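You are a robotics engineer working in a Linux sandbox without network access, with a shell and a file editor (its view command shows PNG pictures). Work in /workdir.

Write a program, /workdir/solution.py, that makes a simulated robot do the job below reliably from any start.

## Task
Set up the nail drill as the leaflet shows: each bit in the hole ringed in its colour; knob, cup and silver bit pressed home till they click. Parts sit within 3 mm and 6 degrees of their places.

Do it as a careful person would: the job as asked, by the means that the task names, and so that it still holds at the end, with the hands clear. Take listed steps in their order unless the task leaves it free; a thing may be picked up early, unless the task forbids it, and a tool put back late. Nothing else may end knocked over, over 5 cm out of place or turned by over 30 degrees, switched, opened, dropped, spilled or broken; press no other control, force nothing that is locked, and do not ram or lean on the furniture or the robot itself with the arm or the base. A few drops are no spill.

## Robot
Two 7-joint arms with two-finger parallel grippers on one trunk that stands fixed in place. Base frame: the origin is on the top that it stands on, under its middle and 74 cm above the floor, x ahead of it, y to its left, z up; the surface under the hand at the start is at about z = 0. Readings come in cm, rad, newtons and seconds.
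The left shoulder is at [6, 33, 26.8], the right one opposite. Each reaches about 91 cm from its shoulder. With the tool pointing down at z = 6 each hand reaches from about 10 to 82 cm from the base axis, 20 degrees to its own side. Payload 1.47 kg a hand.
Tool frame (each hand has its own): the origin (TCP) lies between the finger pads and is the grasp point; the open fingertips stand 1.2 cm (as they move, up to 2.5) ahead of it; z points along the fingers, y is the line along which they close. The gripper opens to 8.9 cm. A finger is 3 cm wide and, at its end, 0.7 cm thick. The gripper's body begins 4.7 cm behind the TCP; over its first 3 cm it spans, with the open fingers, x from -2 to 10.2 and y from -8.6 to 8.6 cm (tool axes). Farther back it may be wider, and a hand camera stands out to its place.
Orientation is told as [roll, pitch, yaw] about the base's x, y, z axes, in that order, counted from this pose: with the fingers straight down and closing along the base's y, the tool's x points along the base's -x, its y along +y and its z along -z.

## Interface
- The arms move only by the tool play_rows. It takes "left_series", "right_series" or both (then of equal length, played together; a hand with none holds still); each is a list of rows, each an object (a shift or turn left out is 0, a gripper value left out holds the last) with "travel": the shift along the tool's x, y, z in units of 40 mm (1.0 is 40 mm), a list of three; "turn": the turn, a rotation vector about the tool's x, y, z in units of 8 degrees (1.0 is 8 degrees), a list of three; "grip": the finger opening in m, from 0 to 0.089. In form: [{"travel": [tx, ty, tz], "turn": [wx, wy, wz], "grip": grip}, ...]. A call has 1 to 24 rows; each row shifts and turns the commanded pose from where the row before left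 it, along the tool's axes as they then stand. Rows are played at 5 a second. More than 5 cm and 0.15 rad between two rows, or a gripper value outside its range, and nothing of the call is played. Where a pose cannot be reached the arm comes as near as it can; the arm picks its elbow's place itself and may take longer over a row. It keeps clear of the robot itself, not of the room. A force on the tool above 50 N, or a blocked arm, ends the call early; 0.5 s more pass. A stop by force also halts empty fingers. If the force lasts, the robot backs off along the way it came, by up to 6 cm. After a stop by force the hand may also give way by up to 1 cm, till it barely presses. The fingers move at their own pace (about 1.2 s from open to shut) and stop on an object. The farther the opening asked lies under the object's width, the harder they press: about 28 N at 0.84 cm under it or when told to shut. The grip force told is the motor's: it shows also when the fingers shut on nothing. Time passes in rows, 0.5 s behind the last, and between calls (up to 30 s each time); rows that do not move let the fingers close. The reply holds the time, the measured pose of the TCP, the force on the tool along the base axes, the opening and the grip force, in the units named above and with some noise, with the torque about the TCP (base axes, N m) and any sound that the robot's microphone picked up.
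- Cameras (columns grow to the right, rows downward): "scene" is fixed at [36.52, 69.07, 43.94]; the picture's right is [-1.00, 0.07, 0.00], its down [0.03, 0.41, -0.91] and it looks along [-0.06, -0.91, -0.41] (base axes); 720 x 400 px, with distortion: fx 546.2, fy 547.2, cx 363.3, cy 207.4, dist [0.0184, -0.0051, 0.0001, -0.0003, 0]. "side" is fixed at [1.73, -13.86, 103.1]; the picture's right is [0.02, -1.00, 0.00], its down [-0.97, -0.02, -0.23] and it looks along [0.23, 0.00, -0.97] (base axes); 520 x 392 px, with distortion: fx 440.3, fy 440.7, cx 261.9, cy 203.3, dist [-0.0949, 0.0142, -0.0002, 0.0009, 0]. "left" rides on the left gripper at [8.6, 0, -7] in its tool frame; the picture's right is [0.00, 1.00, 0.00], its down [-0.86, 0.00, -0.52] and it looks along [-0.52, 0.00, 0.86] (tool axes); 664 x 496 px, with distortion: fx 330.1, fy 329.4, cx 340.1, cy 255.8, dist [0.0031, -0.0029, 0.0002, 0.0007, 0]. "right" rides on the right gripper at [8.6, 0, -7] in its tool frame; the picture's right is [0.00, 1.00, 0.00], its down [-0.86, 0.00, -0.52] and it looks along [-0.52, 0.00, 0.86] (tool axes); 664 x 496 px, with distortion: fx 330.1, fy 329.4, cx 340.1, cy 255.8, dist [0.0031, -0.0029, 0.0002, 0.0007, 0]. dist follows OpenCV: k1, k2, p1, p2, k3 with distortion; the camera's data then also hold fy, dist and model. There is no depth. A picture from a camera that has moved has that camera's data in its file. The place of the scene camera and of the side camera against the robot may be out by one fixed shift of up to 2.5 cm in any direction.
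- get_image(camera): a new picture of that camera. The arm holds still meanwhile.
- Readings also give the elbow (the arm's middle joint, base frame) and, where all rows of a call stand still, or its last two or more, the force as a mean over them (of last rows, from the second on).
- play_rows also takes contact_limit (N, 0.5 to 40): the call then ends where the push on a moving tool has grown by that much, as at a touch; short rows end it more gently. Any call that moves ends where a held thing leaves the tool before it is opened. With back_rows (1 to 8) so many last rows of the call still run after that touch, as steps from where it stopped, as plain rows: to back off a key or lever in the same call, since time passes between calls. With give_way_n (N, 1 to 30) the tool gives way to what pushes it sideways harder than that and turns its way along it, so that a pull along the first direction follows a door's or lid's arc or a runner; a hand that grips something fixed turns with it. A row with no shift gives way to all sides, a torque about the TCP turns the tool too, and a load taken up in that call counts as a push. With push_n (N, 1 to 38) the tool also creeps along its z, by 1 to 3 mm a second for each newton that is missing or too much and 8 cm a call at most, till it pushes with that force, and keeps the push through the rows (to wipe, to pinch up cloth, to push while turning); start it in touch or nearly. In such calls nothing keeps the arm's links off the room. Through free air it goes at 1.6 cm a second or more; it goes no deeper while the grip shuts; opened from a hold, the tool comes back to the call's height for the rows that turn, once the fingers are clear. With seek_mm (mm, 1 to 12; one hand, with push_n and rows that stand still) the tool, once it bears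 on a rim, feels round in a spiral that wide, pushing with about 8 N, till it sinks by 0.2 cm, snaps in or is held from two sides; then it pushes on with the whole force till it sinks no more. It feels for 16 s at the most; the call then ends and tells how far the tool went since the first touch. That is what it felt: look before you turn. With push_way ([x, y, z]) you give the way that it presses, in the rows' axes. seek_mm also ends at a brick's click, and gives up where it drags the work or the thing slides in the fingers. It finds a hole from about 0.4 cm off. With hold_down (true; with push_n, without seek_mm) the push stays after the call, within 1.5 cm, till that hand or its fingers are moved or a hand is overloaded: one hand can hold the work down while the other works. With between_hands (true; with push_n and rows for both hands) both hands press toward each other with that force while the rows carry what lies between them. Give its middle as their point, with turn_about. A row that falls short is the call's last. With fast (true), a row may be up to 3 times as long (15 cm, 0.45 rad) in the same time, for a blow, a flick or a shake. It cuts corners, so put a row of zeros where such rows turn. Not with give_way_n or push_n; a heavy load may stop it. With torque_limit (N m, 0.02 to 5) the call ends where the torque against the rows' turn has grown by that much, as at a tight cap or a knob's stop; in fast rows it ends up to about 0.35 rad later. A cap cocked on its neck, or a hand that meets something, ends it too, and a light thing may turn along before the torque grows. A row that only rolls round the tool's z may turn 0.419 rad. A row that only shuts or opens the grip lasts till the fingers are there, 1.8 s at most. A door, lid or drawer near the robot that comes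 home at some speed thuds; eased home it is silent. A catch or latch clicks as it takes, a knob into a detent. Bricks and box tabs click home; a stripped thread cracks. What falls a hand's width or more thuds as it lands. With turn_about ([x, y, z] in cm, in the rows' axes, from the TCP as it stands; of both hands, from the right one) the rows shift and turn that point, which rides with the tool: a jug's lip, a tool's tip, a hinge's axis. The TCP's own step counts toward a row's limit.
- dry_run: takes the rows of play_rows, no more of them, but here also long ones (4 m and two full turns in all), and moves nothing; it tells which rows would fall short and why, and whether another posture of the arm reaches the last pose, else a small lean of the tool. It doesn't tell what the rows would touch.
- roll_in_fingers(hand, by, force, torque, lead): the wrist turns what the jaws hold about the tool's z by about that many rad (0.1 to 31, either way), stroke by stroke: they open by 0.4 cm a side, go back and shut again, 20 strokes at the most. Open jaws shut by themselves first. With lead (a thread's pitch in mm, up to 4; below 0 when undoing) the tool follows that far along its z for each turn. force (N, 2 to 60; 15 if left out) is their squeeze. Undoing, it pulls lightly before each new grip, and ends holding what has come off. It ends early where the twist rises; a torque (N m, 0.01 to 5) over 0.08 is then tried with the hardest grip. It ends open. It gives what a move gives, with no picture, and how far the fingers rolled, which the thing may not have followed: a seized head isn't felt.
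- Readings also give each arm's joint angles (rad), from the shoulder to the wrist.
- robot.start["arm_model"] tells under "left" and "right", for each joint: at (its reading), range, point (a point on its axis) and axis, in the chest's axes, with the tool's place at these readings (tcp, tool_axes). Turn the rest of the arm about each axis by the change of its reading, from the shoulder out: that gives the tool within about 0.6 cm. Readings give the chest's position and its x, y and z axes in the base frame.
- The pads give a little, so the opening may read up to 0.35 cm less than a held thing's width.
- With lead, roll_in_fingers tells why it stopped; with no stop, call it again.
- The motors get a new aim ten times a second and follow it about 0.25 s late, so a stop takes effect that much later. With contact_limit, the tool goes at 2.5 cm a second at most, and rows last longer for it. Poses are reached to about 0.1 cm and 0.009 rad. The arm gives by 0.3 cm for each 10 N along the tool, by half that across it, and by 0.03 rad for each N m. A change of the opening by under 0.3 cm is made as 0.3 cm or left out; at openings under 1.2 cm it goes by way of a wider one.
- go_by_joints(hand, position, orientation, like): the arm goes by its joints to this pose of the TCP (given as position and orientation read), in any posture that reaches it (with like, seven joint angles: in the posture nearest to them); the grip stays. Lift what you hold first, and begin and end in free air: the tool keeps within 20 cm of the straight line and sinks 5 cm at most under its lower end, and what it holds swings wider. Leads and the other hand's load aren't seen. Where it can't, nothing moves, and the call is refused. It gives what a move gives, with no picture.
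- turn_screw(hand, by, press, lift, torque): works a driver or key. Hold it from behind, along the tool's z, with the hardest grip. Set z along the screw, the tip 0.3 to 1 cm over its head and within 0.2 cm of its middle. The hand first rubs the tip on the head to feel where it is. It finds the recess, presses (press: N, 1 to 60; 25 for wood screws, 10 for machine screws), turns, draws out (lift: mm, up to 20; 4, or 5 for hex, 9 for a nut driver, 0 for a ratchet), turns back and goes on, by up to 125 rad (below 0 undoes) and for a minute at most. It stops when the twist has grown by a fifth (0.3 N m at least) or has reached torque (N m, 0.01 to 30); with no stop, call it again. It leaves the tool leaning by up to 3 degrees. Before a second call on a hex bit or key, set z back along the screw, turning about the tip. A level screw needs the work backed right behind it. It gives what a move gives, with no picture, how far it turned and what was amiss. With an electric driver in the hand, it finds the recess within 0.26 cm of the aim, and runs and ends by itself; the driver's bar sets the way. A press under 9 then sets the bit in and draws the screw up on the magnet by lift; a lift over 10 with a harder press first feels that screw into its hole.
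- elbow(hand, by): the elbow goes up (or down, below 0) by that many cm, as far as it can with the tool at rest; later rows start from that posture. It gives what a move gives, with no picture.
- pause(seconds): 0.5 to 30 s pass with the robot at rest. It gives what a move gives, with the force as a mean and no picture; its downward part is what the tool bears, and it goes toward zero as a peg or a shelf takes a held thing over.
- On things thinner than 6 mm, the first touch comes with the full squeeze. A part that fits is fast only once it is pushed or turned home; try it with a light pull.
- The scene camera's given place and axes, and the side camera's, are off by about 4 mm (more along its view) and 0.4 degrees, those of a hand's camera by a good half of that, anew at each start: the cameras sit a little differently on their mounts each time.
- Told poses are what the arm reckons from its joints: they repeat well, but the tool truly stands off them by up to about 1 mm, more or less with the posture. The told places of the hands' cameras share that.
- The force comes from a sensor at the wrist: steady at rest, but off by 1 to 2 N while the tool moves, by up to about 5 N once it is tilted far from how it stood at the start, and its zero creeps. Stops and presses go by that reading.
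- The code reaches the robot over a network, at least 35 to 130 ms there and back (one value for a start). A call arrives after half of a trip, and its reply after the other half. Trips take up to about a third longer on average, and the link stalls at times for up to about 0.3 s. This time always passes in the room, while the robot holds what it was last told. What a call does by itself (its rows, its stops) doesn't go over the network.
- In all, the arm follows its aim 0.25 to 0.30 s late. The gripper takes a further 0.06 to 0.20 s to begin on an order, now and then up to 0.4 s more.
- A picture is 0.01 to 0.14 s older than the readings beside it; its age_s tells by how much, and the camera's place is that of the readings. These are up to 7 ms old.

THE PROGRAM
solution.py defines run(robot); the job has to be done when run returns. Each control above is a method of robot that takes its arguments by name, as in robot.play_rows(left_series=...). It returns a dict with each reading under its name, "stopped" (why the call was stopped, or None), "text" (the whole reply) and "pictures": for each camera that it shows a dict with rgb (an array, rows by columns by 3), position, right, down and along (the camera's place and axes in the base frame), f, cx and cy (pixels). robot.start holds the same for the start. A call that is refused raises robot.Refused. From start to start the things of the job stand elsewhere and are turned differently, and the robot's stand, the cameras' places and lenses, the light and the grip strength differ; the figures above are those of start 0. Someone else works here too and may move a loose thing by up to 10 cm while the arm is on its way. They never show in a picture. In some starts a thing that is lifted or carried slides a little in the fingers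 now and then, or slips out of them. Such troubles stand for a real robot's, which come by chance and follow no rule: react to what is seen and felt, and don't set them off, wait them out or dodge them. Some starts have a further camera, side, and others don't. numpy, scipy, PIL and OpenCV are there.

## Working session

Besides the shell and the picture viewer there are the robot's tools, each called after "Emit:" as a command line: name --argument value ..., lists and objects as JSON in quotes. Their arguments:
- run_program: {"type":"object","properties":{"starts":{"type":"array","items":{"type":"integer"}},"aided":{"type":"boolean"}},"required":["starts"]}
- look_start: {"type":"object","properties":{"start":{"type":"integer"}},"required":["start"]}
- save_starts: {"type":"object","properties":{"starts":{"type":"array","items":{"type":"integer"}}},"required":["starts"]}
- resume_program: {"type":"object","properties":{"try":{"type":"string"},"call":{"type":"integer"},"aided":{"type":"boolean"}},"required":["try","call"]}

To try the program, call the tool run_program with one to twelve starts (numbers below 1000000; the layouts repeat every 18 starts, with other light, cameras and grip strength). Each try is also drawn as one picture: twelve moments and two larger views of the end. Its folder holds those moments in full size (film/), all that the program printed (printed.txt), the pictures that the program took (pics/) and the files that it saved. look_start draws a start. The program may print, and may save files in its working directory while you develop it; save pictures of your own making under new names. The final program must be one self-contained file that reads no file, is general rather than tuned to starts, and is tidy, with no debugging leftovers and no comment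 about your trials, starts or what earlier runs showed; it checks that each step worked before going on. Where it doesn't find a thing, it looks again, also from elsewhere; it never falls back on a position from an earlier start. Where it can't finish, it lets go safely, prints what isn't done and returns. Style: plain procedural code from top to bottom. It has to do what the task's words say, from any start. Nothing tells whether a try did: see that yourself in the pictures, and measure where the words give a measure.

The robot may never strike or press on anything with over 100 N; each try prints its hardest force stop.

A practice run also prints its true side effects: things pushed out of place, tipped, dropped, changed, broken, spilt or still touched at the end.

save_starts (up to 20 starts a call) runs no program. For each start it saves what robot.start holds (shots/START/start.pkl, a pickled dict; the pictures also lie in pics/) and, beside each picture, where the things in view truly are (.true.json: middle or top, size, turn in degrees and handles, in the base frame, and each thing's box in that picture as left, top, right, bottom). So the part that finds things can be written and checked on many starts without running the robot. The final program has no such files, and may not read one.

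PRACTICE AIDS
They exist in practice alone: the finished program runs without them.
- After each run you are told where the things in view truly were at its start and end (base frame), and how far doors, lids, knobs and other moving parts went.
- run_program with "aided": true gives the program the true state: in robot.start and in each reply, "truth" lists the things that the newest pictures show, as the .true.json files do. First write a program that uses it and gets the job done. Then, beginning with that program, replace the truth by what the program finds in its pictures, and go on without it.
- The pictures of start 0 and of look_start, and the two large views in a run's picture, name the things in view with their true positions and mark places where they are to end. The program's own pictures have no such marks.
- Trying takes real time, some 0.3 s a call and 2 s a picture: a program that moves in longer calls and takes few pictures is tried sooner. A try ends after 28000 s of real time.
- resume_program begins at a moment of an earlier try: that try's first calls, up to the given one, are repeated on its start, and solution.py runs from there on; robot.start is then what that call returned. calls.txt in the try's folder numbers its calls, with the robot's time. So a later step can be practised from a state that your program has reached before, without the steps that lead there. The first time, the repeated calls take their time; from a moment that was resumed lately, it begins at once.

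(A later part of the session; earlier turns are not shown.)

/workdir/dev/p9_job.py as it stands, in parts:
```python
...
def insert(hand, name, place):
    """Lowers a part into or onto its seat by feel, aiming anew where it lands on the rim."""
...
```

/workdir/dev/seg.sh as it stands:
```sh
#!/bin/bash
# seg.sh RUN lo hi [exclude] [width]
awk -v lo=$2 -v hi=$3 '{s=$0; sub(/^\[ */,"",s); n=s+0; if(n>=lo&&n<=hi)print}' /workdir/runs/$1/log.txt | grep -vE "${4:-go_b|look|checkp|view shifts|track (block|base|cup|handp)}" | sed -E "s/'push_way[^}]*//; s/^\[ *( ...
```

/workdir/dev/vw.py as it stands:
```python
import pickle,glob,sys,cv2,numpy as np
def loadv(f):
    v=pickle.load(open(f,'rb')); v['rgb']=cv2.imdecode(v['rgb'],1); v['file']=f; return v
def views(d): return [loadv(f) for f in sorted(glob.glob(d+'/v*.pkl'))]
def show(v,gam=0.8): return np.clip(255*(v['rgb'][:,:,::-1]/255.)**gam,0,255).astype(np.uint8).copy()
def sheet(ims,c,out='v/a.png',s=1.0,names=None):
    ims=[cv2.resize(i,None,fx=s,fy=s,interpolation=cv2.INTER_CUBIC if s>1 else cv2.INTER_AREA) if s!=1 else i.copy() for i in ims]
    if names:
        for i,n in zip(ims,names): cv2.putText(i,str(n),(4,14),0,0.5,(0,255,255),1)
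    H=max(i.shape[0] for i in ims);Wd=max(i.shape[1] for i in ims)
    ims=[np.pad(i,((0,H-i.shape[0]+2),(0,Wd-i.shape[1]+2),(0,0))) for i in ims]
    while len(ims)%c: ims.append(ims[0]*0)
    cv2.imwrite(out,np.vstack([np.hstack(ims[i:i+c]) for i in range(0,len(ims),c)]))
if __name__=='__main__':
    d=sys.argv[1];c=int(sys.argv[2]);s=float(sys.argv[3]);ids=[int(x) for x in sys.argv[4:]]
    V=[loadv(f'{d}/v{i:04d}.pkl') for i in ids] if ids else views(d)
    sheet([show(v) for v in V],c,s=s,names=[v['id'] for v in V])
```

View /workdir/runs/027_start56/film.png

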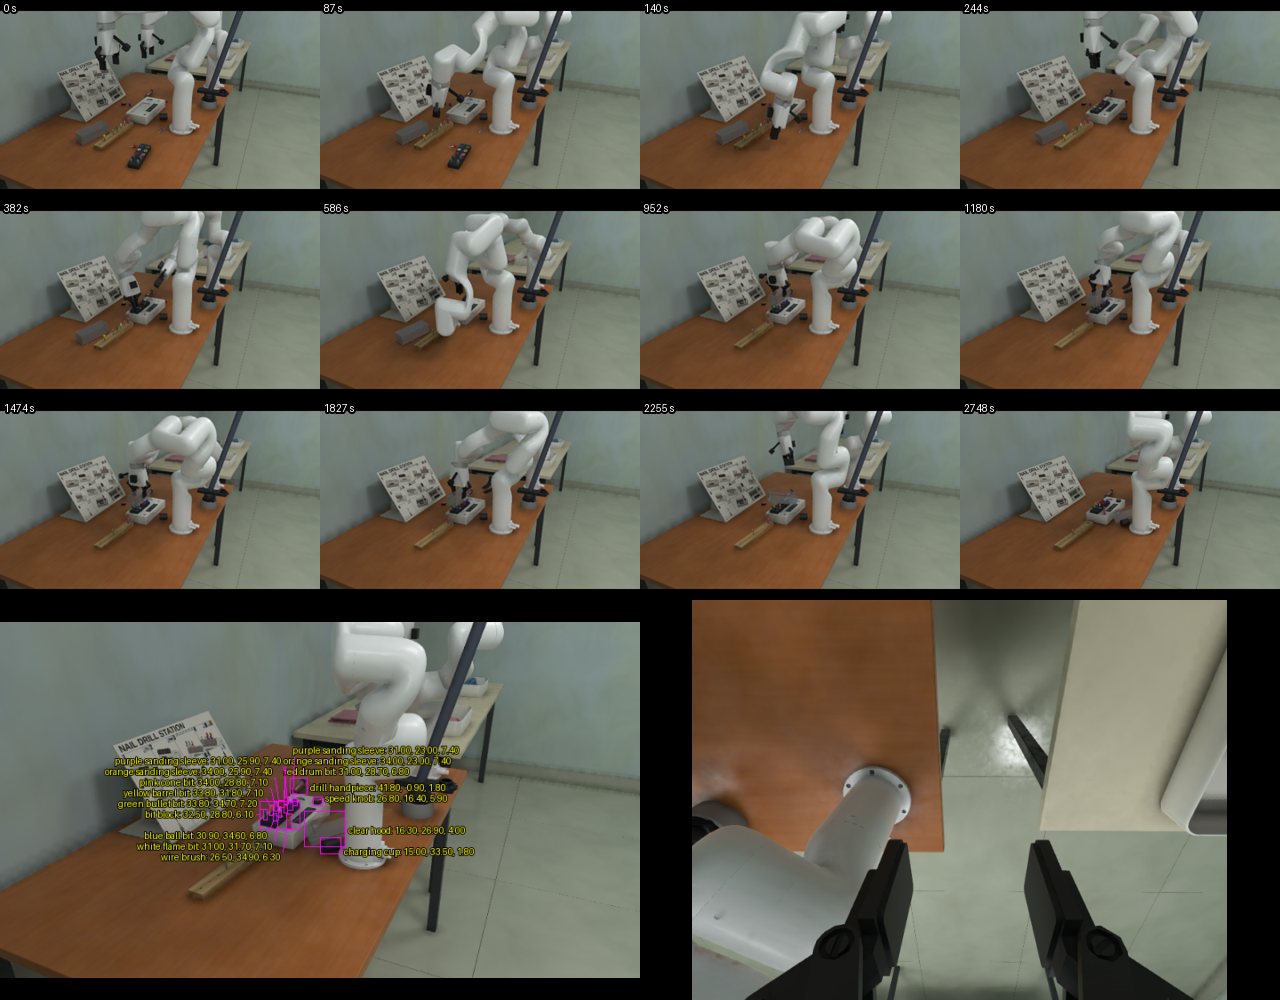

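```bash
cd /workdir && for r in runs/027_*; do echo $r $(tail -1 $r/log.txt | cut -c1-32); done; dev/seg.sh 027_start56 436 456 "checkp" 150; cat dev/rv.py; python - <<'EOF'
import sys; sys.path.insert(0,'dev')
from vw import *
import cv2,numpy as np
ims=[]
for i in (428,436,447,449,1109,1270):
    v=loadv(f'/workdir/runs/027_start56/v{i:04d}.pkl'); im=show(v,0.75); cv2.putText(im,str(i),(5,20),0,0.7,(0,0,255),2); ims.append(im[:440])
cv2.imwrite('v/a.png',np.vstack([np.hstack(ims[i:i+2]) for i in (0,2,4)]))
EOF
```

```text
runs/027_start31 [ 542 964.0 1934 cpu 250] END
runs/027_start32 [ 580 1028.0 2056 cpu 242] END
runs/027_start52 [ 612 1100.5 2148 cpu 212] END
runs/027_start56 [1349 2748.2 6673 cpu 437] END
runs/027_start62 [ 555 987.2 1907 cpu 209] END
runs/027_start77 [ 612 1158.4 2246 cpu 250] END
436 look left [46.14 51.99 21.54] z[-0.    0.08 -1.  ] yaw-89.9
436 found hood 0.75 [42.21 58.09 -0.01] z[0. 0. 1.] yaw-107.8
436 plan hood left 1.9 7.3 [-0.    0.    5.36] z[ 0.  0. -1.] yaw180.0
437 go_b l 0  [42.15, 58.09, 9.89] F [0.4, -0.6, -0.3] w 7.24 g 0.0  dq0.08 q[-0.5  0.1 -0.1  2.3  0.   0.7  0.6]  
438 look left [42.15 58.06  9.88] z[-0. -0. -1.] yaw72.4
438 recheck hood 0.9 [42.21 58.09 -0.01] z[0. 0. 1.] yaw-107.8 -> [42.23 58.07  0.03] z[0. 0. 1.] yaw-107.7
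439 play l 1  [42.32, 58.01, 8.71] F [0.5, -1.0, -0.2] w 7.24 g 0.0   
440 play l 9 {cl: 5} [42.19, 58.12, 5.44] F [0.3, -0.8, -0.1] w 7.24 g 0.1   
440 pick landing [-0.04  0.05  0.05]
441 play l 1  [42.17, 58.12, 5.45] F [0.5, -0.7, 0.1] w 5.73 g 27.5   
442 play l 6  [42.23, 58.14, 9.96] F [0.3, -0.7, -1.1] w 5.73 g 27.4   
443 go_b l 0  [38.07, 33.87, 18.91] F [0.4, -1.7, 0.3] w 3.32 g 1.2  dq0.30 q[-0.6 -0.6  0.5  2.6  0.3  1.   1.2] STOP stopped (left hand): the held t
443 TROUBLE the left arm was stopped on its way: stopped (left hand): the held thing left the tool; the commanded pose is now the measured one
444 play l 1  [38.09, 34.0, 18.98] F [0.5, -0.9, -0.2] w 0.0 g 23.1   
445 play l 1  [38.1, 33.99, 18.97] F [0.4, -0.9, -0.2] w 7.32 g 0.0   
445 hunt ['hood'] [44.  34.   0.5]
446 go_b l 0  [43.93, 38.01, 21.51] F [0.3, -0.9, -0.2] w 7.32 g 0.0  dq0.01 q[-0.2 -0.3  0.   2.4  0.1  1.1  1.4]  
447 look left [43.91 38.01 21.51] z[ 0.   -0.08 -1.  ] yaw90.3
447 found hood 0.64 [45.86 31.46 -0.  ] z[0. 0. 1.] yaw98.1
447 plan hood left 1.9 7.3 [-0.    0.    5.36] z[ 0.  0. -1.] yaw180.0
448 go_b l 0  [45.85, 31.38, 9.84] F [0.3, -0.9, -0.4] w 7.32 g 0.1  dq0.16 q[-0.1 -0.   0.2  2.5  0.   0.7  1.7]  
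449 look left [45.86 31.36  9.83] z[ 0. -0. -1.] yaw97.9
449 recheck hood 0.71 [45.86 31.46 -0.  ] z[0. 0. 1.] yaw98.1 -> [45.74 31.51 -0.13] z[0. 0. 1.] yaw-82.5
450 play l 1  [45.76, 31.59, 8.61] F [0.3, -0.9, -0.4] w 7.32 g 0.0   
451 play l 9 {cl: 5} [45.75, 31.53, 5.25] F [0.4, -0.8, -0.7] w 7.32 g 0.1   
451 pick landing [0.01 0.02 0.02]
452 play l 1  [45.74, 31.53, 5.26] F [0.5, -0.8, -0.5] w 5.47 g 27.7   
453 play l 6  [45.71, 31.52, 9.76] F [0.4, -1.1, -1.4] w 5.47 g 27.6   
454 go_b l 0  [45.7, 31.53, 16.77] F [0.0, -0.6, -1.5] w 5.47 g 27.7  dq0.01 q[-0.1 -0.2  0.2  2.4  0.   0.9  1.7]  
455 go_b l 0  [32.58, 28.82, 17.27] F [0.6, -1.0, -1.6] w 5.45 g 27.1  dq0.03 q[ 0.9 -0.8 -0.7  2.8 -0.5  1.2 -1. ]  
456 go_b r 0  [47.65, -24.25, 30.31] F [-0.6, 0.2, -0.4] w 2.0 g 0.1  dq0.02 q[-0.2 -0.1  0.1  2.   0.6  1.5 -0.9]  
# rv.py RUN:call:name[:halfsize_cm] ...  crops of saved views with the believed pose, with scores
exec(open('/workdir/dev/env.py').read())
ims=[]
for a in sys.argv[1:]:
    d,c,n,*h=a.split(':'); setup(int(d.split('start')[1])); v=lv('/workdir/runs/'+d,int(c)); W['at']=dict(v['at']); W['walls']=[wall(X,200)]
    p=W['at'].get(n)
    if p is None:
        hand=[k for k,x in v['held'].items() if x[0]==n][0]; p=tool_poses(hand,v['q'][hand])[0]@v['held'][hand][1]
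        if hand==v['hand']: p=v['tool']@v['held'][hand][1]
    skip=(n,)+BENEATH.get(n,()); s,q=weigh([v],n,p,skip); sr,qr=weigh([v],n,reversed_pose(n,p),skip)
    print(a,'score',round(s,2),'rev',round(sr,2),'judge',np.round(judge([v],n,q,skip),2).ravel(),'borne',round(fit([v],n,q,ON_TOP,others=occluders(skip))[1],2),'d',(q-p)[:3,3].round(2))
    m=middle_of(n,p); ims.append(overlay(v,[(n,q)],centre=project(v,m),h=scale_at(v,m)*(float(h[0]) if h else model(n)['reach']*1.7),size=400,others=occluders(skip)))
sheet(ims,4)
```

View /workdir/v/a.png

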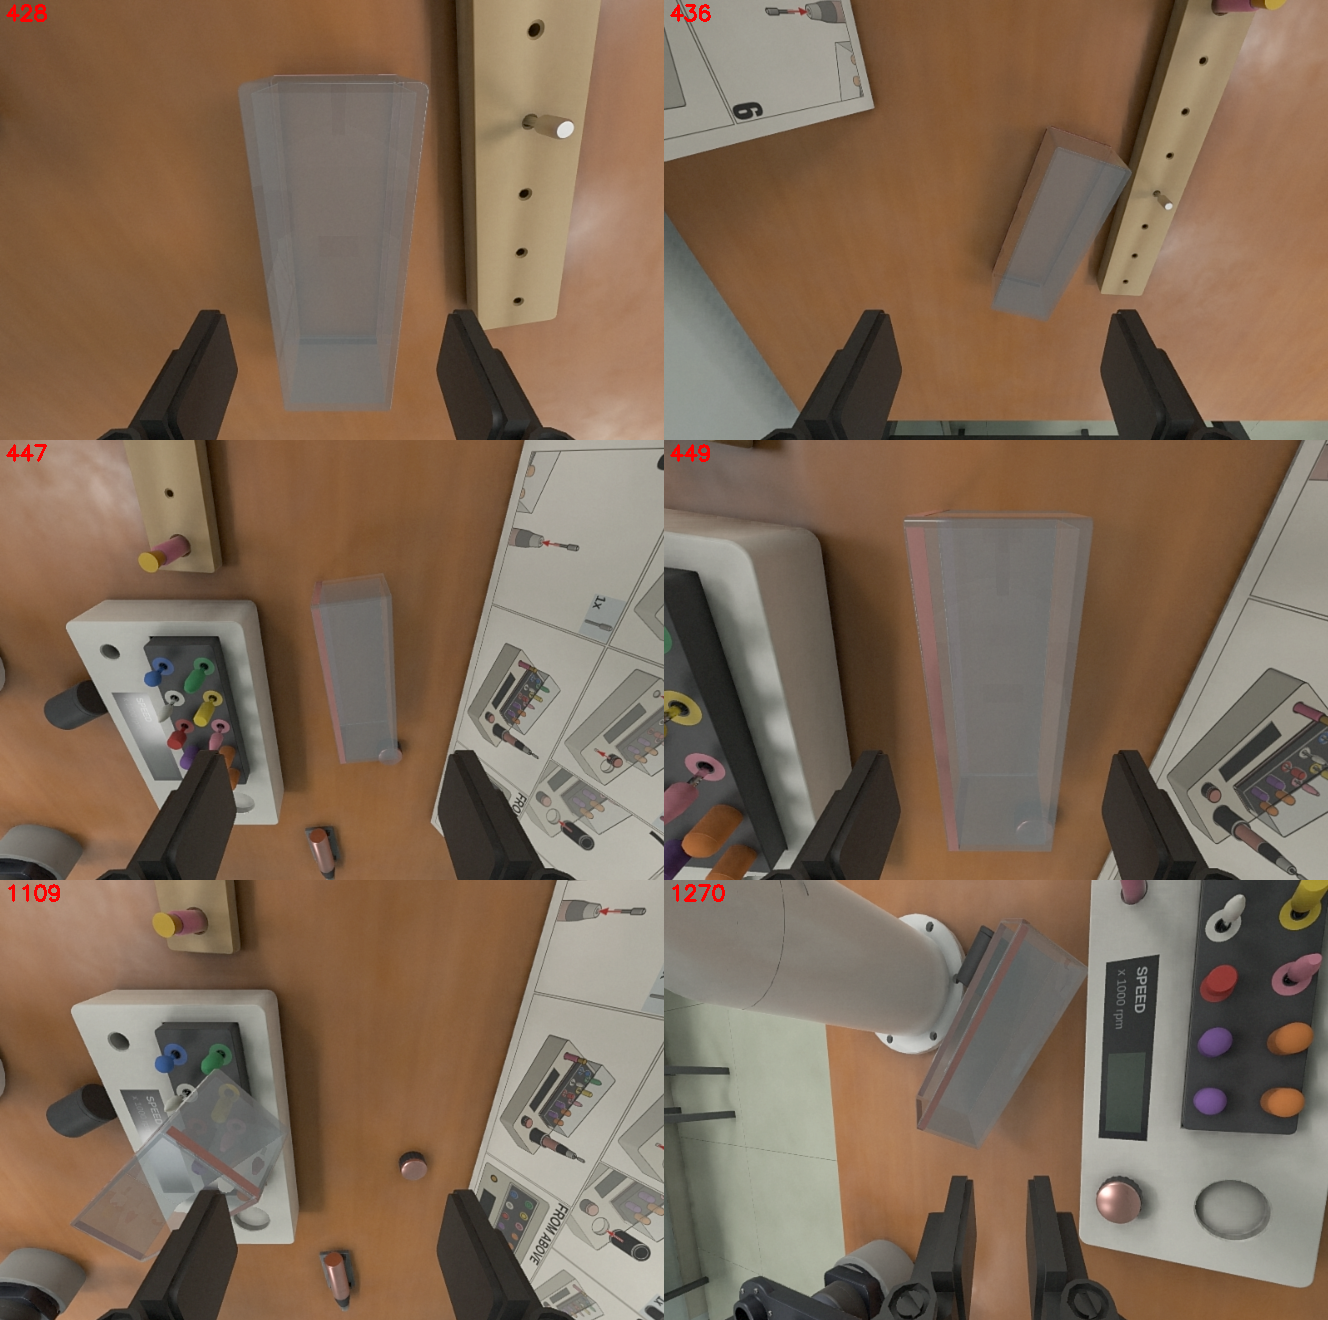

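```bash
cd /workdir && wc -l dev/p*.py dev/log.py solution.py && ls runs
```

```text
   192 dev/p1_kin.py
   176 dev/p2_models.py
   337 dev/p3_plan.py
   106 dev/p4_cam.py
   117 dev/p5_fit.py
   337 dev/p6_find.py
   229 dev/p7_survey.py
   173 dev/p8_work.py
   527 dev/p9_job.py
    18 dev/plot.py
    63 dev/prof.py
   115 dev/log.py
  2309 solution.py
  4699 total
020_start10
020_start11
020_start12
020_start13
020_start14
020_start15
020_start16
020_start17
020_start5
020_start7
020_start8
020_start9
023_start32
023_start33
023_start34
023_start37
023_start41
023_start48
024_start56
024_start57
024_start58
024_start59
024_start62
024_start70
025_start62
026_start62
027_start31
027_start32
027_start52
027_start56
027_start62
027_start77
```

```bash
cd /workdir && cat dev/p9_job.py
```

```text
# ---------------------------------------------------------------- taking a part

def review(view, wanted):
    """Measures the wanted part anew, and follows any other thing that has been moved."""
    for name, pose in list(W["at"].items()):
        if name not in W["in"] and name not in (wanted, "leaflet", "rest"):
            skip = (name,) + BENEATH.get(name, ())
            score, weight = judge([view], name, pose, skip)
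            if weight[0] > 1 and (score[0] < 0.2 or name == W["in"].get(wanted)):
                moved = search([view], name, near=middle_of(name, pose), radius=11, least=0.45, loyalty=1.3)
                log("review", name, score, weight, pp(pose), "->", None if moved is None else pp(moved))  #DEV
                if moved is not None:
                    found_at(name, moved)
    middle, holder, pose = middle_of(wanted, W["at"][wanted]), W["in"].get(wanted), None
    if holder == "rack":
        along = apply(inv(W["at"]["rack"]), middle)[0]
        pose = search_rack([view], wanted, [min(RACK_SLOTS, key=lambda x: abs(x - along))], 0.14)
    if pose is None:
        holder, pose = None, search([view], wanted, near=middle, radius=2)
    if pose is None:
        W["last seen"][wanted] = middle
        pose = search([view], wanted, near=middle, radius=11)
    log("recheck", wanted, round(max(one[0] for one in W["found"]), 2), pp(W["at"][wanted]), "->", None if pose is None else pp(pose))  #DEV
    if pose is None:
        forget(wanted, middle)
        raise Trouble(f"the {wanted} is not where it was")
    found_at(wanted, pose, holder)


def forget(name, near):
    W["at"].pop(name, None)
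    W["in"].pop(name, None)
    W["last seen"][name], W["views"] = near, []
    W["unseen"][:] = 1


def is_held(hand, name):
    return abs(W["width"][hand] - GRIPS[kind(name)][2] + 0.1) < 0.45


def squared(name, grip):
    """The grip once the fingers have turned the part along their faces; a ball stays as it is."""
    axis, pivot = grip[:3, 2], apply(grip, Z * GRIPS[kind(name)][0])
    return frame(pivot, np.cross(axis, unit(axis * (1, 0, 1))) * (name != "blue bit")) @ frame(-pivot) @ grip


def fetch(name, place):
    """Takes up a part so that it can be brought to its place."""
    for count in range(4):
        plan = plan_fetch(name, W["at"][name], place)
        if plan["cost"] > 9:
            others = [plan_fetch(name, W["at"][name], None, makeshift) for makeshift in (False, True)]
            plan = min([plan] + others, key=lambda one: one["cost"] + 5 * (one is not plan))
        hand, opening = plan["hand"], plan["opening"]
        log("plan", name, hand, round(plan["cost"], 1), round(opening, 1), pp(plan["hold"]))  #DEV
        if not np.isfinite(plan["cost"]):
            if count > 1 or not look_closely(middle_of(name, W["at"][name]), circle(0.8, 5 + count), 17):
                raise Trouble(f"there is no way to take the {name}")
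            review(W["views"][-1], name)
            continue
        W["trying"] = hand, plan["path"][1]
        park(other_hand(hand), W["at"][name][:3, 3])
        if abs(W["width"][hand] - opening) > 0.3:
            set_width(hand, opening)
        travel(hand, plan["q"])
        review(look(hand), name)
        pose = spun_like(name, W["at"][name], plan["path"][1] @ inv(plan["hold"]))
        path = pick_paths(pose[None], plan["hold"][None])[0]
        near = np.linalg.norm(path[0, 1, :3, 3] - plan["path"][1, :3, 3]) < 1.5
        if near and np.linalg.norm(turn_between(path[0, 1], plan["path"][1])) < 0.2 and np.isfinite(
                hand_costs(path, opening, obstacles((name,)))[0]):
            break
    else:
        raise Trouble(f"the {name} cannot be come at")
    above, tool = path[0]
    touch = is_lying(pose) and GRIPS[kind(name)][2] < 2
    move(hand, (between(above, tool, 0.25), 1.5))
    reply = move(hand, (shifted(tool, Z * 0.6), 0.5), (shifted(tool, Z * -0.4 * touch), 0.12 if touch else 0.2), contact_limit=5)
    log("pick landing", W["tool"][hand][:3, 3] - tool[:3, 3])  #DEV
    if W["tool"][hand][2, 3] > tool[2, 3] + 0.4:
        move(hand, (above, 1.5))
        raise Trouble(f"the fingers met something over the {name}: {reply['stopped']}")
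    grip = inv(W["tool"][hand]) @ pose
    set_width(hand, 0)
    if not is_held(hand, name):
        set_width(hand, opening)
        move(hand, (above, 1.5))
        raise Trouble(f"the fingers did not close on the {name}")
    W["held"][hand] = name, squared(name, between(inv(plan["hold"]), grip, 0.5))
    del W["at"][name]
    W["in"].pop(name, None)
    rise = above[:3, 3] - tool[:3, 3]
    steady(move(hand, (shifted(W["tool"][hand], 0.35 * rise), 0.5), (shifted(W["tool"][hand], rise), 1.5)), name)


def steady(reply, name):
    if reply["stopped"]:
        raise Trouble(f"stopped with the {name}: {reply['stopped']}")


def rise_clear(hand, height):
    """Straight up; the first step takes up what the arm has given under a push."""
    tool = W["tool"][hand]
    move(hand, (shifted(tool, Z * 1.4), 1.5))
    move(hand, (shifted(W["tool"][hand], Z * (tool[2, 3] + height - W["tool"][hand][2, 3])), 1.5))


def lay_aside(hand, name, place):
    """Leaves the held part on the table, where it can be taken in a better way."""
    plan = plan_aside(hand, name, place)
    if not np.isfinite(plan["cost"]):
        raise Trouble(f"there is no room to lay the {name} down")
    log("aside", name, round(plan["cost"], 1), pp(plan["path"][1]))  #DEV
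    W["trying"] = hand, plan["path"][1]
    carry(hand, plan["q"])
    set_down(hand, plan["path"][1])


def set_down(hand, tool):
    """Lowers the held part until it touches, and leaves it there."""
    move(hand, (shifted(tool, Z * 0.7), 0.4), (shifted(tool, Z * -0.5), 0.12), contact_limit=4)
    name, grip = W["held"].pop(hand)
    found_at(name, W["tool"][hand] @ grip)
    W["last seen"][name] = W["at"][name][:3, 3]
    set_width(hand, GRIPS[kind(name)][2] + LET_GO)
    rise_clear(hand, 5)


# ---------------------------------------------------------------- measuring a part against its seat

def watch(hand, name, place, high, low, anew=False):
    """Brings the other hand's camera to where it sees the part and its seat from a second side, or from a new one.

    The working hand will go between the tool poses high and low.
    """
    before = (W["tool"][other_hand(hand)] @ W["mount"][other_hand(hand)])[:3, 3]
    pose, mouth = shifted(home(place), high[:3, 3] - low[:3, 3]), apply(home(place), Z * place["depth"])
    own = (high @ W["mount"][hand])[:3, 3] - mouth
    distance = 18 + 1.1 * model(name)["reach"]
    slabs, eyes, costs = hand_slabs(high, W["width"][hand]) + occluders(), [], []
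    points = np.vstack([pose[:3, 3], mouth + 0.2 * Z, apply(pose, model(name)["skin"])])
    for bearing in np.arange(20) * np.pi / 10:
        for rise, farther in ((0.35, 0), (0.55, 0), (0.8, 0), (0.45, 8), (0.7, 8)):
            eyes.append(mouth + (distance + farther) * (rot(Z * bearing) @ rot(-Y * rise) @ X))
            unseen = blocked(points, eyes[-1], slabs).any(1)
            across = abs(np.sin(bearing - np.arctan2(own[1], own[0])))
            costs.append(6 * unseen[2:].mean() + 4 * unseen[:2].sum() + 5 * (1 - across) ** 1.5 + farther / 5
                         + anew * np.clip(12 - 0.8 * np.linalg.norm(eyes[-1] - before), 0, 8))
    tools = np.concatenate([viewpoints(other_hand(hand), eye, mouth + 1.5 * Z, 8) for eye in eyes])
    sink = low[:3, 3] - W["tool"][hand][:3, 3]
    wrist = arm_balls(hand, link_poses(hand, W["q"][hand]))[0, 17:]
    reserved = hand_slabs(low, W["width"][hand]) + [post(ball + sink - 4 * Z, ball, 4.5) for ball in wrist]
    crossed = np.maximum(0, SIDE[hand] * (apply(tools, [-25 * Z])[:, 0, 1] - mouth[1]))
    if not stand_at(other_hand(hand), tools, np.repeat(costs, 8) + crossed / 8, reserved):
        print(f"the {name} is watched by one camera only")
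    log("watch cost", round(costs[np.linalg.norm(np.array(eyes) - (W["tool"][other_hand(hand)] @ W["mount"][other_hand(hand)])[:3, 3], axis=1).argmin()], 1), "of", round(min(costs), 1))  #DEV


def tool_for(hand, place, height, aim=(0, 0)):
    """The tool pose that holds the part square over its seat, at a height."""
    name, grip = W["held"][hand]
    return spun_like(name, home(place), W["tool"][hand] @ grip) @ frame((*aim, height)) @ inv(grip)


def height_over(hand, place):
    return (inv(home(place)) @ W["tool"][hand] @ W["held"][hand][1])[2, 3]


def track(views, name, pose, axes, slack, stray, others, tries, enough=0.72):
    """Fits a thing from its expected pose and from others round it; gives the best and how well that is borne out.

    Slack tells how far it is likely to be off along and about the axes, and stray how far after a mishap.
    """
    found = []
    for count in range(tries):
        off = W["dice"].normal(0, stray) * (count > 1)
        start = axes @ frame(off[:3], off[3:]) @ inv(axes) @ pose
        fitted, borne, total = fit(views, name, start, np.divide(stray if count else slack, 3), axes,
                                   others=others, spans=(10, 6, 3, 2))
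        colour, seen = np.array([agreement(view, name, fitted[None], 0 * open_pixels(view), others) for view in views])[..., 0].T
        score = borne * (colour @ seen / (seen.sum() + 0.01)) ** 0.5 * min(1, total / 60)
        change = inv(axes) @ fitted @ inv(pose) @ axes
        surprise = np.sum((np.r_[change[:3, 3], turn_between(np.eye(4), change)] / np.add(slack, 0.003)) ** 2)
        found.append((score * (0.8 + 0.2 * np.exp(-surprise / 8)) * (0.95 if count else 1), score, fitted, count, borne, total))
        if count == 0 and found[0][0] > enough:
            break
    best = max(found, key=lambda one: one[0])
    log("    track", name, np.round([best[1], best[4], best[5]], 2), "try", best[3], "first", round(found[0][1], 2), "moved", (inv(axes) @ best[2] @ inv(pose) @ axes)[:3, 3], np.degrees(turn_between(pose, best[2]) @ axes[:3, :3]))  #DEV
    return best[2], best[1]


def look_at_seat(hand, name, place, pose):
    """Pictures of both hands' cameras, brought into accord by how each shows the part's holder."""
    holder, views = place["holder"], [{**look(one), "shadow": 0.8} for one in (hand, other_hand(hand))]
    others = occluders((holder, name)) + slabs_of(name, pose) * (name != "hood")
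    axes = W["at"][holder] @ frame(model(holder)["middle"])
    slack = np.array((0.2, 0.2, 0.15, 0, 0, 0.02 * (holder != "cup")) if holder != "handpiece" else (0.2, 0.2, 0.2, 0.03, 0.03, 0))
    seen, score = track(views, holder, W["at"][holder], axes, slack, 3 * slack, others, 5)
    if score < 0.25:
        seen = search(views, "base", 2, W["at"]["base"][:3, 3], 11)
        if seen is not None:
            found_at("base", seen)
        raise Trouble(f"the {holder} is not where it was")
    mouth = seen @ place["foot"] @ frame(Z * place["depth"])
    own = align([(views[0], holder, seen)], (0.06, 0.06, 0.06, 0.002, 0.002, 0.002), mouth, others, (4, 3, 2))[0]
    place_at(holder, shifted(seen, (own @ mouth - mouth)[:3, 3]))
    slack = np.array((0.2, 0.2, 0.2, 0.008, 0.008, 0.008))
    seen = track(views[1:], holder, W["at"][holder], views[1]["camera"], slack, 1.5 * slack, others, 6)[0]
    log("    view shifts", (own @ mouth - mouth)[:3, 3], (seen @ inv(W["at"][holder]) @ mouth - mouth)[:3, 3])  #DEV
    views[1]["camera"] = W["at"][holder] @ inv(seen) @ views[1]["camera"]
    return views


def shows_closed_end(views, cup):
    """Whether the pictures show the cup's upper end, and no dark mouth in it."""
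    centre, rim = (apply(cup, circle(radius) + 4.4 * Z) for radius in (0.6, 1.47))
    darker = []
    for view in views:
        covered = hidden(view, centre, occluders(("cup",))) | (sample(view["free"], project(view, centre)) < 0.5)
        if not covered.any() and unit(view["camera"][:3, 3] - centre[0]) @ cup[:3, 2] > 0.2:
            inner, outer = (np.median(sample(shades(view), project(view, ring))[:, 0]) for ring in (centre, rim))
            darker.append(outer - inner)
    log("  mouth", np.round(darker, 2))  #DEV
    return max(darker, default=1) < 0.4


def upended(name, pose):
    return pose @ frame(2 * model(name)["middle"], np.pi * X)


def measure_grip(hand, place, least=0.3):
    """Finds how the part sits in the fingers; tells how well the pictures bear that out."""
    name, grip = W["held"][hand]
    if not is_held(hand, name):
        raise Trouble(f"the {name} left the fingers")
    pose, angular = W["tool"][hand] @ grip, name in ("block", "hood")
    views = look_at_seat(hand, name, place, pose)
    axes, slack = pose @ frame(Z * GRIPS[kind(name)][0]), (0.1, 0.06, 0.1, 0.02, 0.035, 0.015 * angular)
    if name == "blue bit":
        slack = (0.1, 0.06, 0.1, 0.12, 0.12, 0)
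        seen, score = track(views, name, pose, axes, slack, (0.1, 0.05, 0.1, 0.2, 0.15, 0), occluders(), 30, enough=0.85)
    else:
        seen, score = track(views, name, pose, axes, slack, (0.3, 0.15, 0.4, 0.06, 0.1, 0.03 * angular), occluders(), 12)
    if score < 0.42:
        wide = track(views, name, pose, axes, slack, (0.7, 0.15, 0.8, 0.15, 0.45, 0.03 * angular), occluders(), 40)
        if wide[1] > max(0.45, score + 0.13):
            seen, score = wide
    keep(views, [(name, seen), (place["holder"], W["at"][place["holder"]])])  #DEV
    if score > least:
        seen = upended(name, seen) if name == "cup" and shows_closed_end(views, seen) else seen
        W["held"][hand] = name, inv(W["tool"][hand]) @ seen
    log("  part vs seat", round(score, 2), pp(inv(home(place)) @ W["tool"][hand] @ W["held"][hand][1]))  #DEV
    return score


def off_axis(hand, place):
    """How far the held part's foot is off the seat's axis."""
    return np.linalg.norm(apply(inv(home(place)) @ W["tool"][hand] @ W["held"][hand][1], [0 * Z, Z])[:, :2], axis=1).max()


def has_slid(hand, grip):
    """Whether the held part sits so unlike an earlier grip that its way has to be planned anew."""
    change = inv(grip) @ W["held"][hand][1]
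    return change[2, 2] < 0.985 or np.linalg.norm(change[:3, 3]) > 1.2


def measure_seated(hand, name, place):
    """Finds a part that has been let go at its seat; tells how high it stands over it."""
    angular = name in ("block", "hood")
    slack, stray = (0.1, 0.1, 0.15, 0.03, 0.03, 0.01 * angular), (0.15, 0.15, 0.5, 0.06, 0.06, 0.02 * angular)
    for least in (0.45, 0.4, 0.35):
        views = look_at_seat(hand, name, place, W["at"][name])
        axes = W["at"][name] @ frame(Z * place["depth"])
        seen, score = track(views, name, W["at"][name], axes, slack, stray, occluders((name,)), 10)
        keep(views, [(name, seen), (place["holder"], W["at"][place["holder"]])])  #DEV
        log("PLACED", name, round(score, 2), pp(inv(home(place)) @ seen))  #DEV
        offset = inv(home(place)) @ seen
        if name == "cup" and score > 0.3 and shows_closed_end(views, seen):
            found_at(name, upended(name, seen))
            raise Trouble("the cup stands upside down")
        if score > least and np.linalg.norm(apply(offset, Z * place["depth"])[:2]) < 0.4:
            W["at"][name] = seen if name == "handpiece" else frame(seen[:3, 3], Z * yaw_of(seen))
            return offset[2, 3] + angular * max(0, 7.5 * abs(offset[2, 0]) - 0.1)
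        if least > 0.35:
            watch(hand, name, place, W["tool"][hand], shifted(W["tool"][hand], -4.5 * Z), anew=True)
    forget(name, seen[:3, 3])
    raise Trouble(f"the {name} is not seen in its place")


# ---------------------------------------------------------------- putting a part in its place

def bring_over(hand, name, place, limit):
    """Carries a part over its seat, with the other hand watching; if that costs over the limit, it is laid aside."""
    for _ in range(3):
        grip = W["held"][hand][1]
        cost, paths, q = plan_placing(hand, name, inv(grip)[None], place)
        if cost[0] > limit:
            break
        W["trying"] = hand, paths[0, 1]
        carry(hand, q[0])
        for anew in (False, True):
            watch(hand, name, place, tool_for(hand, place, place["depth"] + 0.7), tool_for(hand, place, 0), anew)
            if measure_grip(hand, place) > 0.35:
                break
        path = np.array([[tool_for(hand, place, place["depth"] + 4.5), tool_for(hand, place, lowest(hand, place))]])
        if not has_slid(hand, grip) and np.isfinite(hand_costs(path, W["width"][hand] + LET_GO, obstacles((name,)))[0]):
            return steady(move(hand, (tool_for(hand, place, place["depth"] + 4), 0.8)), name)
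    lay_aside(hand, name, place)
    raise Trouble(f"the {name} has to be taken anew")


def lowest(hand, place):
    """How near to its seat the held part can be brought."""
    name, grip = W["held"][hand]
    return short_by(name, inv(grip)[None], place)[0]


def downward(hand, place):
    return (W["tool"][hand][:3, :3].T @ -home(place)[:3, 2]).tolist()


def insert(hand, name, place):
    """Lowers a part into or onto its seat by feel, aiming anew where it lands on the rim."""
    depth, slim, grip = place["depth"], name.endswith("bit"), W["held"][hand][1]
    aims = np.array([(0, 0), (0, 0), (0, 0), (1, 0), (-1, 0), (0, 0.8), (0, -0.8)]) * (0.15 if slim else 0.06)
    for count, aim in enumerate(aims):
        if count == 2:
            watch(hand, name, place, tool_for(hand, place, depth + 0.7), tool_for(hand, place, 0), anew=True)
        for _ in range(3):
            if has_slid(hand, grip):
                raise Trouble(f"the {name} has slid in the fingers")
            if move(hand, (tool_for(hand, place, depth + 0.8), 0.5), contact_limit=6)["stopped"] == "out of reach":
                raise Trouble(f"the arm does not get the {name} to its place")
            measure_grip(hand, place)
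            if off_axis(hand, place) < 0.2:
                break
        end = lowest(hand, place) if lowest(hand, place) > 0.2 else -0.25
        legs = [(depth + 0.35, 0.25), (max(depth - 0.5, end), 0.12)]
        legs += [(height, step) for height, step in ((end + 0.55, 0.3), (end, 0.12)) if height < depth - 0.5]
        move(hand, *[(tool_for(hand, place, height, aim), step) for height, step in legs], contact_limit=7)
        log("  inserted to", round(height_over(hand, place), 2), "short", round(lowest(hand, place), 2), "of", depth, pp(inv(home(place)) @ W["tool"][hand] @ W["held"][hand][1]))  #DEV
        if height_over(hand, place) > depth - 0.3 and is_held(hand, name) and not slim:
            reply = play(hand, [{}] * 4, push_n=8, seek_mm=3, push_way=downward(hand, place))
            log("  sought to", round(height_over(hand, place), 2), pp(inv(home(place)) @ W["tool"][hand] @ W["held"][hand][1]), said(reply))  #DEV
        if height_over(hand, place) < depth - 0.3:
            if measure_grip(hand, place, 0.45) <= 0.45 or off_axis(hand, place) < 0.4 and height_over(hand, place) < depth - 0.2:
                return
        rise_clear(hand, max(1.4, depth + 0.6 - height_over(hand, place)))
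    raise Trouble(f"the {name} does not go in")


def press_on_top(hand, name, place, force):
    """Pushes a part that stands in its seat with the fingertips."""
    width, pose = max(0.0, GRIPS[kind(name)][2] - 1.3) * (name == "cup"), home(place)
    top = apply(W["at"][name], Z * model(name)["edge"][:, 2].max())
    holds = np.array([frame(turn=Y * (np.pi - tilt)) @ frame(-Z * fingertip(width)) for tilt in (0, -0.1, 0.1)])
    paths = pick_paths(frame(top + 0.3 * Z, pose[:3, :3]) @ spins(name), holds)
    cost, paths, q = best_paths(hand, paths, width, obstacles((name,)), np.array([[0], [1], [1]]))
    if np.isfinite(cost.min()):
        park(other_hand(hand))
        travel(hand, q[cost.argmin()])
        set_width(hand, width)
        tool = paths[cost.argmin(), 1]
        move(hand, (shifted(tool, Z * 0.3), 0.5), (shifted(tool, Z * -0.8), 0.12), contact_limit=4)
        reply = play(hand, [{}] * 8, push_n=force, push_way=downward(hand, place))
        log("  pressed on top", force, W["tool"][hand][:3, 3] - tool[:3, 3], said(reply)[1:])  #DEV
        rise_clear(hand, 4)
        set_width(hand, GRIPS[kind(name)][2] + GAPE)
        watch(hand, name, place, W["tool"][hand], W["tool"][hand])


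def deliver(hand, name, place):
    """Puts the held part home, lets go and checks it; one that stands proud is pushed again."""
    clicks = W["clicks"]
    insert(hand, name, place)
    for force in (10, 18, 28):
        if hand in W["held"]:
            for push in (22, 34) if place["click"] else (force,):
                if W["clicks"] == clicks if place["click"] else height_over(hand, place) > lowest(hand, place) + 0.2:
                    reply = play(hand, [{}] * 8, push_n=push, push_way=downward(hand, place))
                    log("  pressed", push, "to", round(height_over(hand, place), 2), said(reply)[1:])  #DEV
            short, grip = lowest(hand, place), W["held"].pop(hand)[1]
            found_at(name, spun_like(name, home(place), W["tool"][hand] @ grip), place["holder"])
            set_width(hand, GRIPS[kind(name)][2] + LET_GO)
            rise_clear(hand, 6.5 if name in ("hood", "handpiece") else 4.5)
        else:
            press_on_top(hand, name, place, force + 10)
        proud = measure_seated(hand, name, place)
        if proud < 0.3 and W["clicks"] > clicks if place["click"] else proud < 0.2:
            return
        if force < 28 and not place["click"]:
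            tool = shifted(W["at"][name] @ inv(grip), Z * max(0, short - proud))
            move(hand, (shifted(tool, Z * 3.5), 1.5))
            move(hand, (tool, 0.3), contact_limit=5)
            set_width(hand, 0)
            W["held"][hand] = name, inv(W["tool"][hand]) @ W["at"].pop(name)
    W["faults"].append(f"the {name} is not pressed home")


def recover():
    """Lifts a held part clear after a mishap, and notes if it has left the fingers."""
    for hand, (name, _) in list(W["held"].items()):
        set_width(hand, 0)
        if not is_held(hand, name):
            forget(name, W["tool"][hand][:3, 3])
            del W["held"][hand]
            set_width(hand, GRIPS[kind(name)][2] + GAPE)
        if free_room(hand, W["q"][hand], obstacles((name,)))[0] < 2.5:
            rise_clear(hand, 6)


def locate(name, doubted):
    """Looks for a part unless its place is known; where that is doubted, first anywhere else."""
    if doubted and name in W["at"]:
        W["mistaken"] = [(name, middle_of(name, W["at"][name]))]
        forget(name, W["mistaken"][0][1])
    hunt([name], W["last seen"].get(name, W["at"]["base"][:3, 3]), 15)
    if name not in W["at"] and W["mistaken"]:
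        forget(name, W["mistaken"].pop()[1])
        locate(name, False)
    return name in W["at"]


def set_in(name, place):
    """Gets one part into its place, in several attempts if need be."""
    W["failed"], W["mistaken"] = {hand: [] for hand in HANDS}, []
    for attempt in range(12):
        try:
            if not W["held"]:
                if attempt == 4 and name in W["at"]:
                    forget(name, W["at"][name][:3, 3])
                if not locate(name, attempt == 7):
                    return W["faults"].append(f"the {name} is not found")
                fetch(name, place)
            hand = next(iter(W["held"]))
            bring_over(hand, name, place, 9 + 2 * attempt)
            return deliver(hand, name, place)
        except Trouble as trouble:
            log("TROUBLE", trouble)  #DEV
            print(trouble)
            if "trying" in W:
                hand, tool = W.pop("trying")
                W["failed"][hand].append(tool)
            recover()
    raise Trouble(f"the {name} could not be set in")


def ring_colours(view, block):
    """The colour of each ring on the block at a pose, in the order of the holes; None if they are not all there."""
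    rings = np.c_[HOLES, [BLOCK_TOP] * len(HOLES)][:, None] + circle(0.55)
    pixels = project(view, apply(fit([view], "block", block, ON_TOP)[0], rings))
    tints = np.median(sample(shades(view), pixels), axis=1)[:, 1:]
    unlike = np.linalg.norm(tints[:, None] - [COLOURS[colour][1:3] for colour in RINGS], axis=2)
    holes, chosen = linear_sum_assignment(unlike ** 2)
    log("rings", [RINGS[i] for i in chosen], unlike[holes, chosen], tints.ravel())  #DEV
    return [RINGS[i] for i in chosen] if unlike[holes, chosen].max() < 0.6 else None


def read_rings():
    """The seat of each bit, by the colours of the rings; a block that sits the wrong way round is turned."""
    for turn in (0, 0.4, 0.2):
        block = W["at"].get("block")
        if block is not None and look_closely(apply(block, Z * BLOCK_TOP), [rot(Z * (turn + i * np.pi / 4)) @ X for i in range(8)], 22):
            colours = ring_colours(W["views"][-1], block)
            if colours:
                return {colour + " bit": seat("block", hole, BLOCK_TOP, 1.5) for colour, hole in zip(colours, HOLES)}
            if ring_colours(W["views"][-1], reversed_pose("block", block)):
                found_at("block", reversed_pose("block", block))
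                set_in("block", SEATS["block"])
    raise Trouble("the rings on the block cannot be read")


def let_go_safely():
    """Puts down whatever is still held."""
    for hand, (name, grip) in list(W["held"].items()):
        try:
            lay_aside(hand, name, None)
        except Trouble:
            set_down(hand, shifted(W["tool"][hand], -Z * apply(W["tool"][hand] @ grip, model(name)["skin"])[:, 2].min()))


SEATS = {"block": seat("base", RECESS, BASE_TOP, 0.6),
         "orange sleeve 1": seat("block", PEGS[0], BLOCK_TOP + 1.4, 1.4, hole=False),
         "purple sleeve 1": seat("block", PEGS[2], BLOCK_TOP + 1.4, 1.4, hole=False),
         "orange sleeve 2": seat("block", PEGS[1], BLOCK_TOP + 1.4, 1.4, hole=False),
         "purple sleeve 2": seat("block", PEGS[3], BLOCK_TOP + 1.4, 1.4, hole=False),
         "hood": seat("block", (0, 0), BLOCK_TOP, 1.4, hole=False),
         "knob": seat("base", SHAFT, BASE_TOP + 1, 0.95, hole=False, click=True),
         "brush": seat("base", BRUSH_HOLE, BASE_TOP, 1.8),
         "cup": seat("base", WELL, BASE_TOP, 0.8, click=True),
         "handpiece": seat("cup", (0, 0), 4.4, 4),
         "silver bit": seat("handpiece", (0, 0), 12, 1.6, click=True)}
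BITS = ["red bit", "blue bit", "green bit", "yellow bit", "pink bit", "white bit"]


def run(robot):
    steps, seats = ["block"] + BITS + list(SEATS)[1:], dict(SEATS)
    if not resumed(robot):  #DEV
        begin(robot)
    else:  #DEV
        steps = W.get("steps") or [name for name in steps if name not in W["done"]]  #DEV
        seats.update(W.get("seats") or {c + " bit": seat("block", HOLES[i], BLOCK_TOP, 1.5) for i, c in enumerate("green yellow pink blue white red".split())}, **SEATS)  #DEV
    try:
        if not RESUME:  #DEV
            survey()
            steps[1:7] = sorted(BITS, key=lambda name: not is_lying(W["at"].get(name, np.eye(4))))
        while steps:
            W["steps"], W["seats"] = steps, seats  #DEV
            checkpoint()  #DEV
            if steps[0] not in seats:
                seats.update(read_rings())
            if seats[steps[0]]["holder"] not in W["at"]:
                raise Trouble(f"the {steps[0]} has nothing to go into")
            set_in(steps[0], seats[steps[0]])
            steps.pop(0)
        for hand in HANDS:
            park(hand)
    except Trouble as trouble:
        W["faults"].append(str(trouble))
        let_go_safely()
    except Exception:  #DEV
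        log(_tb.format_exc())  #DEV
    faults = W["faults"] + [f"the {name} is not set in" for name in steps]
    print("Not done: " + "; ".join(faults) if faults else "The nail drill is set up.")
    log("END", faults[:3], len(faults))  #DEV
```

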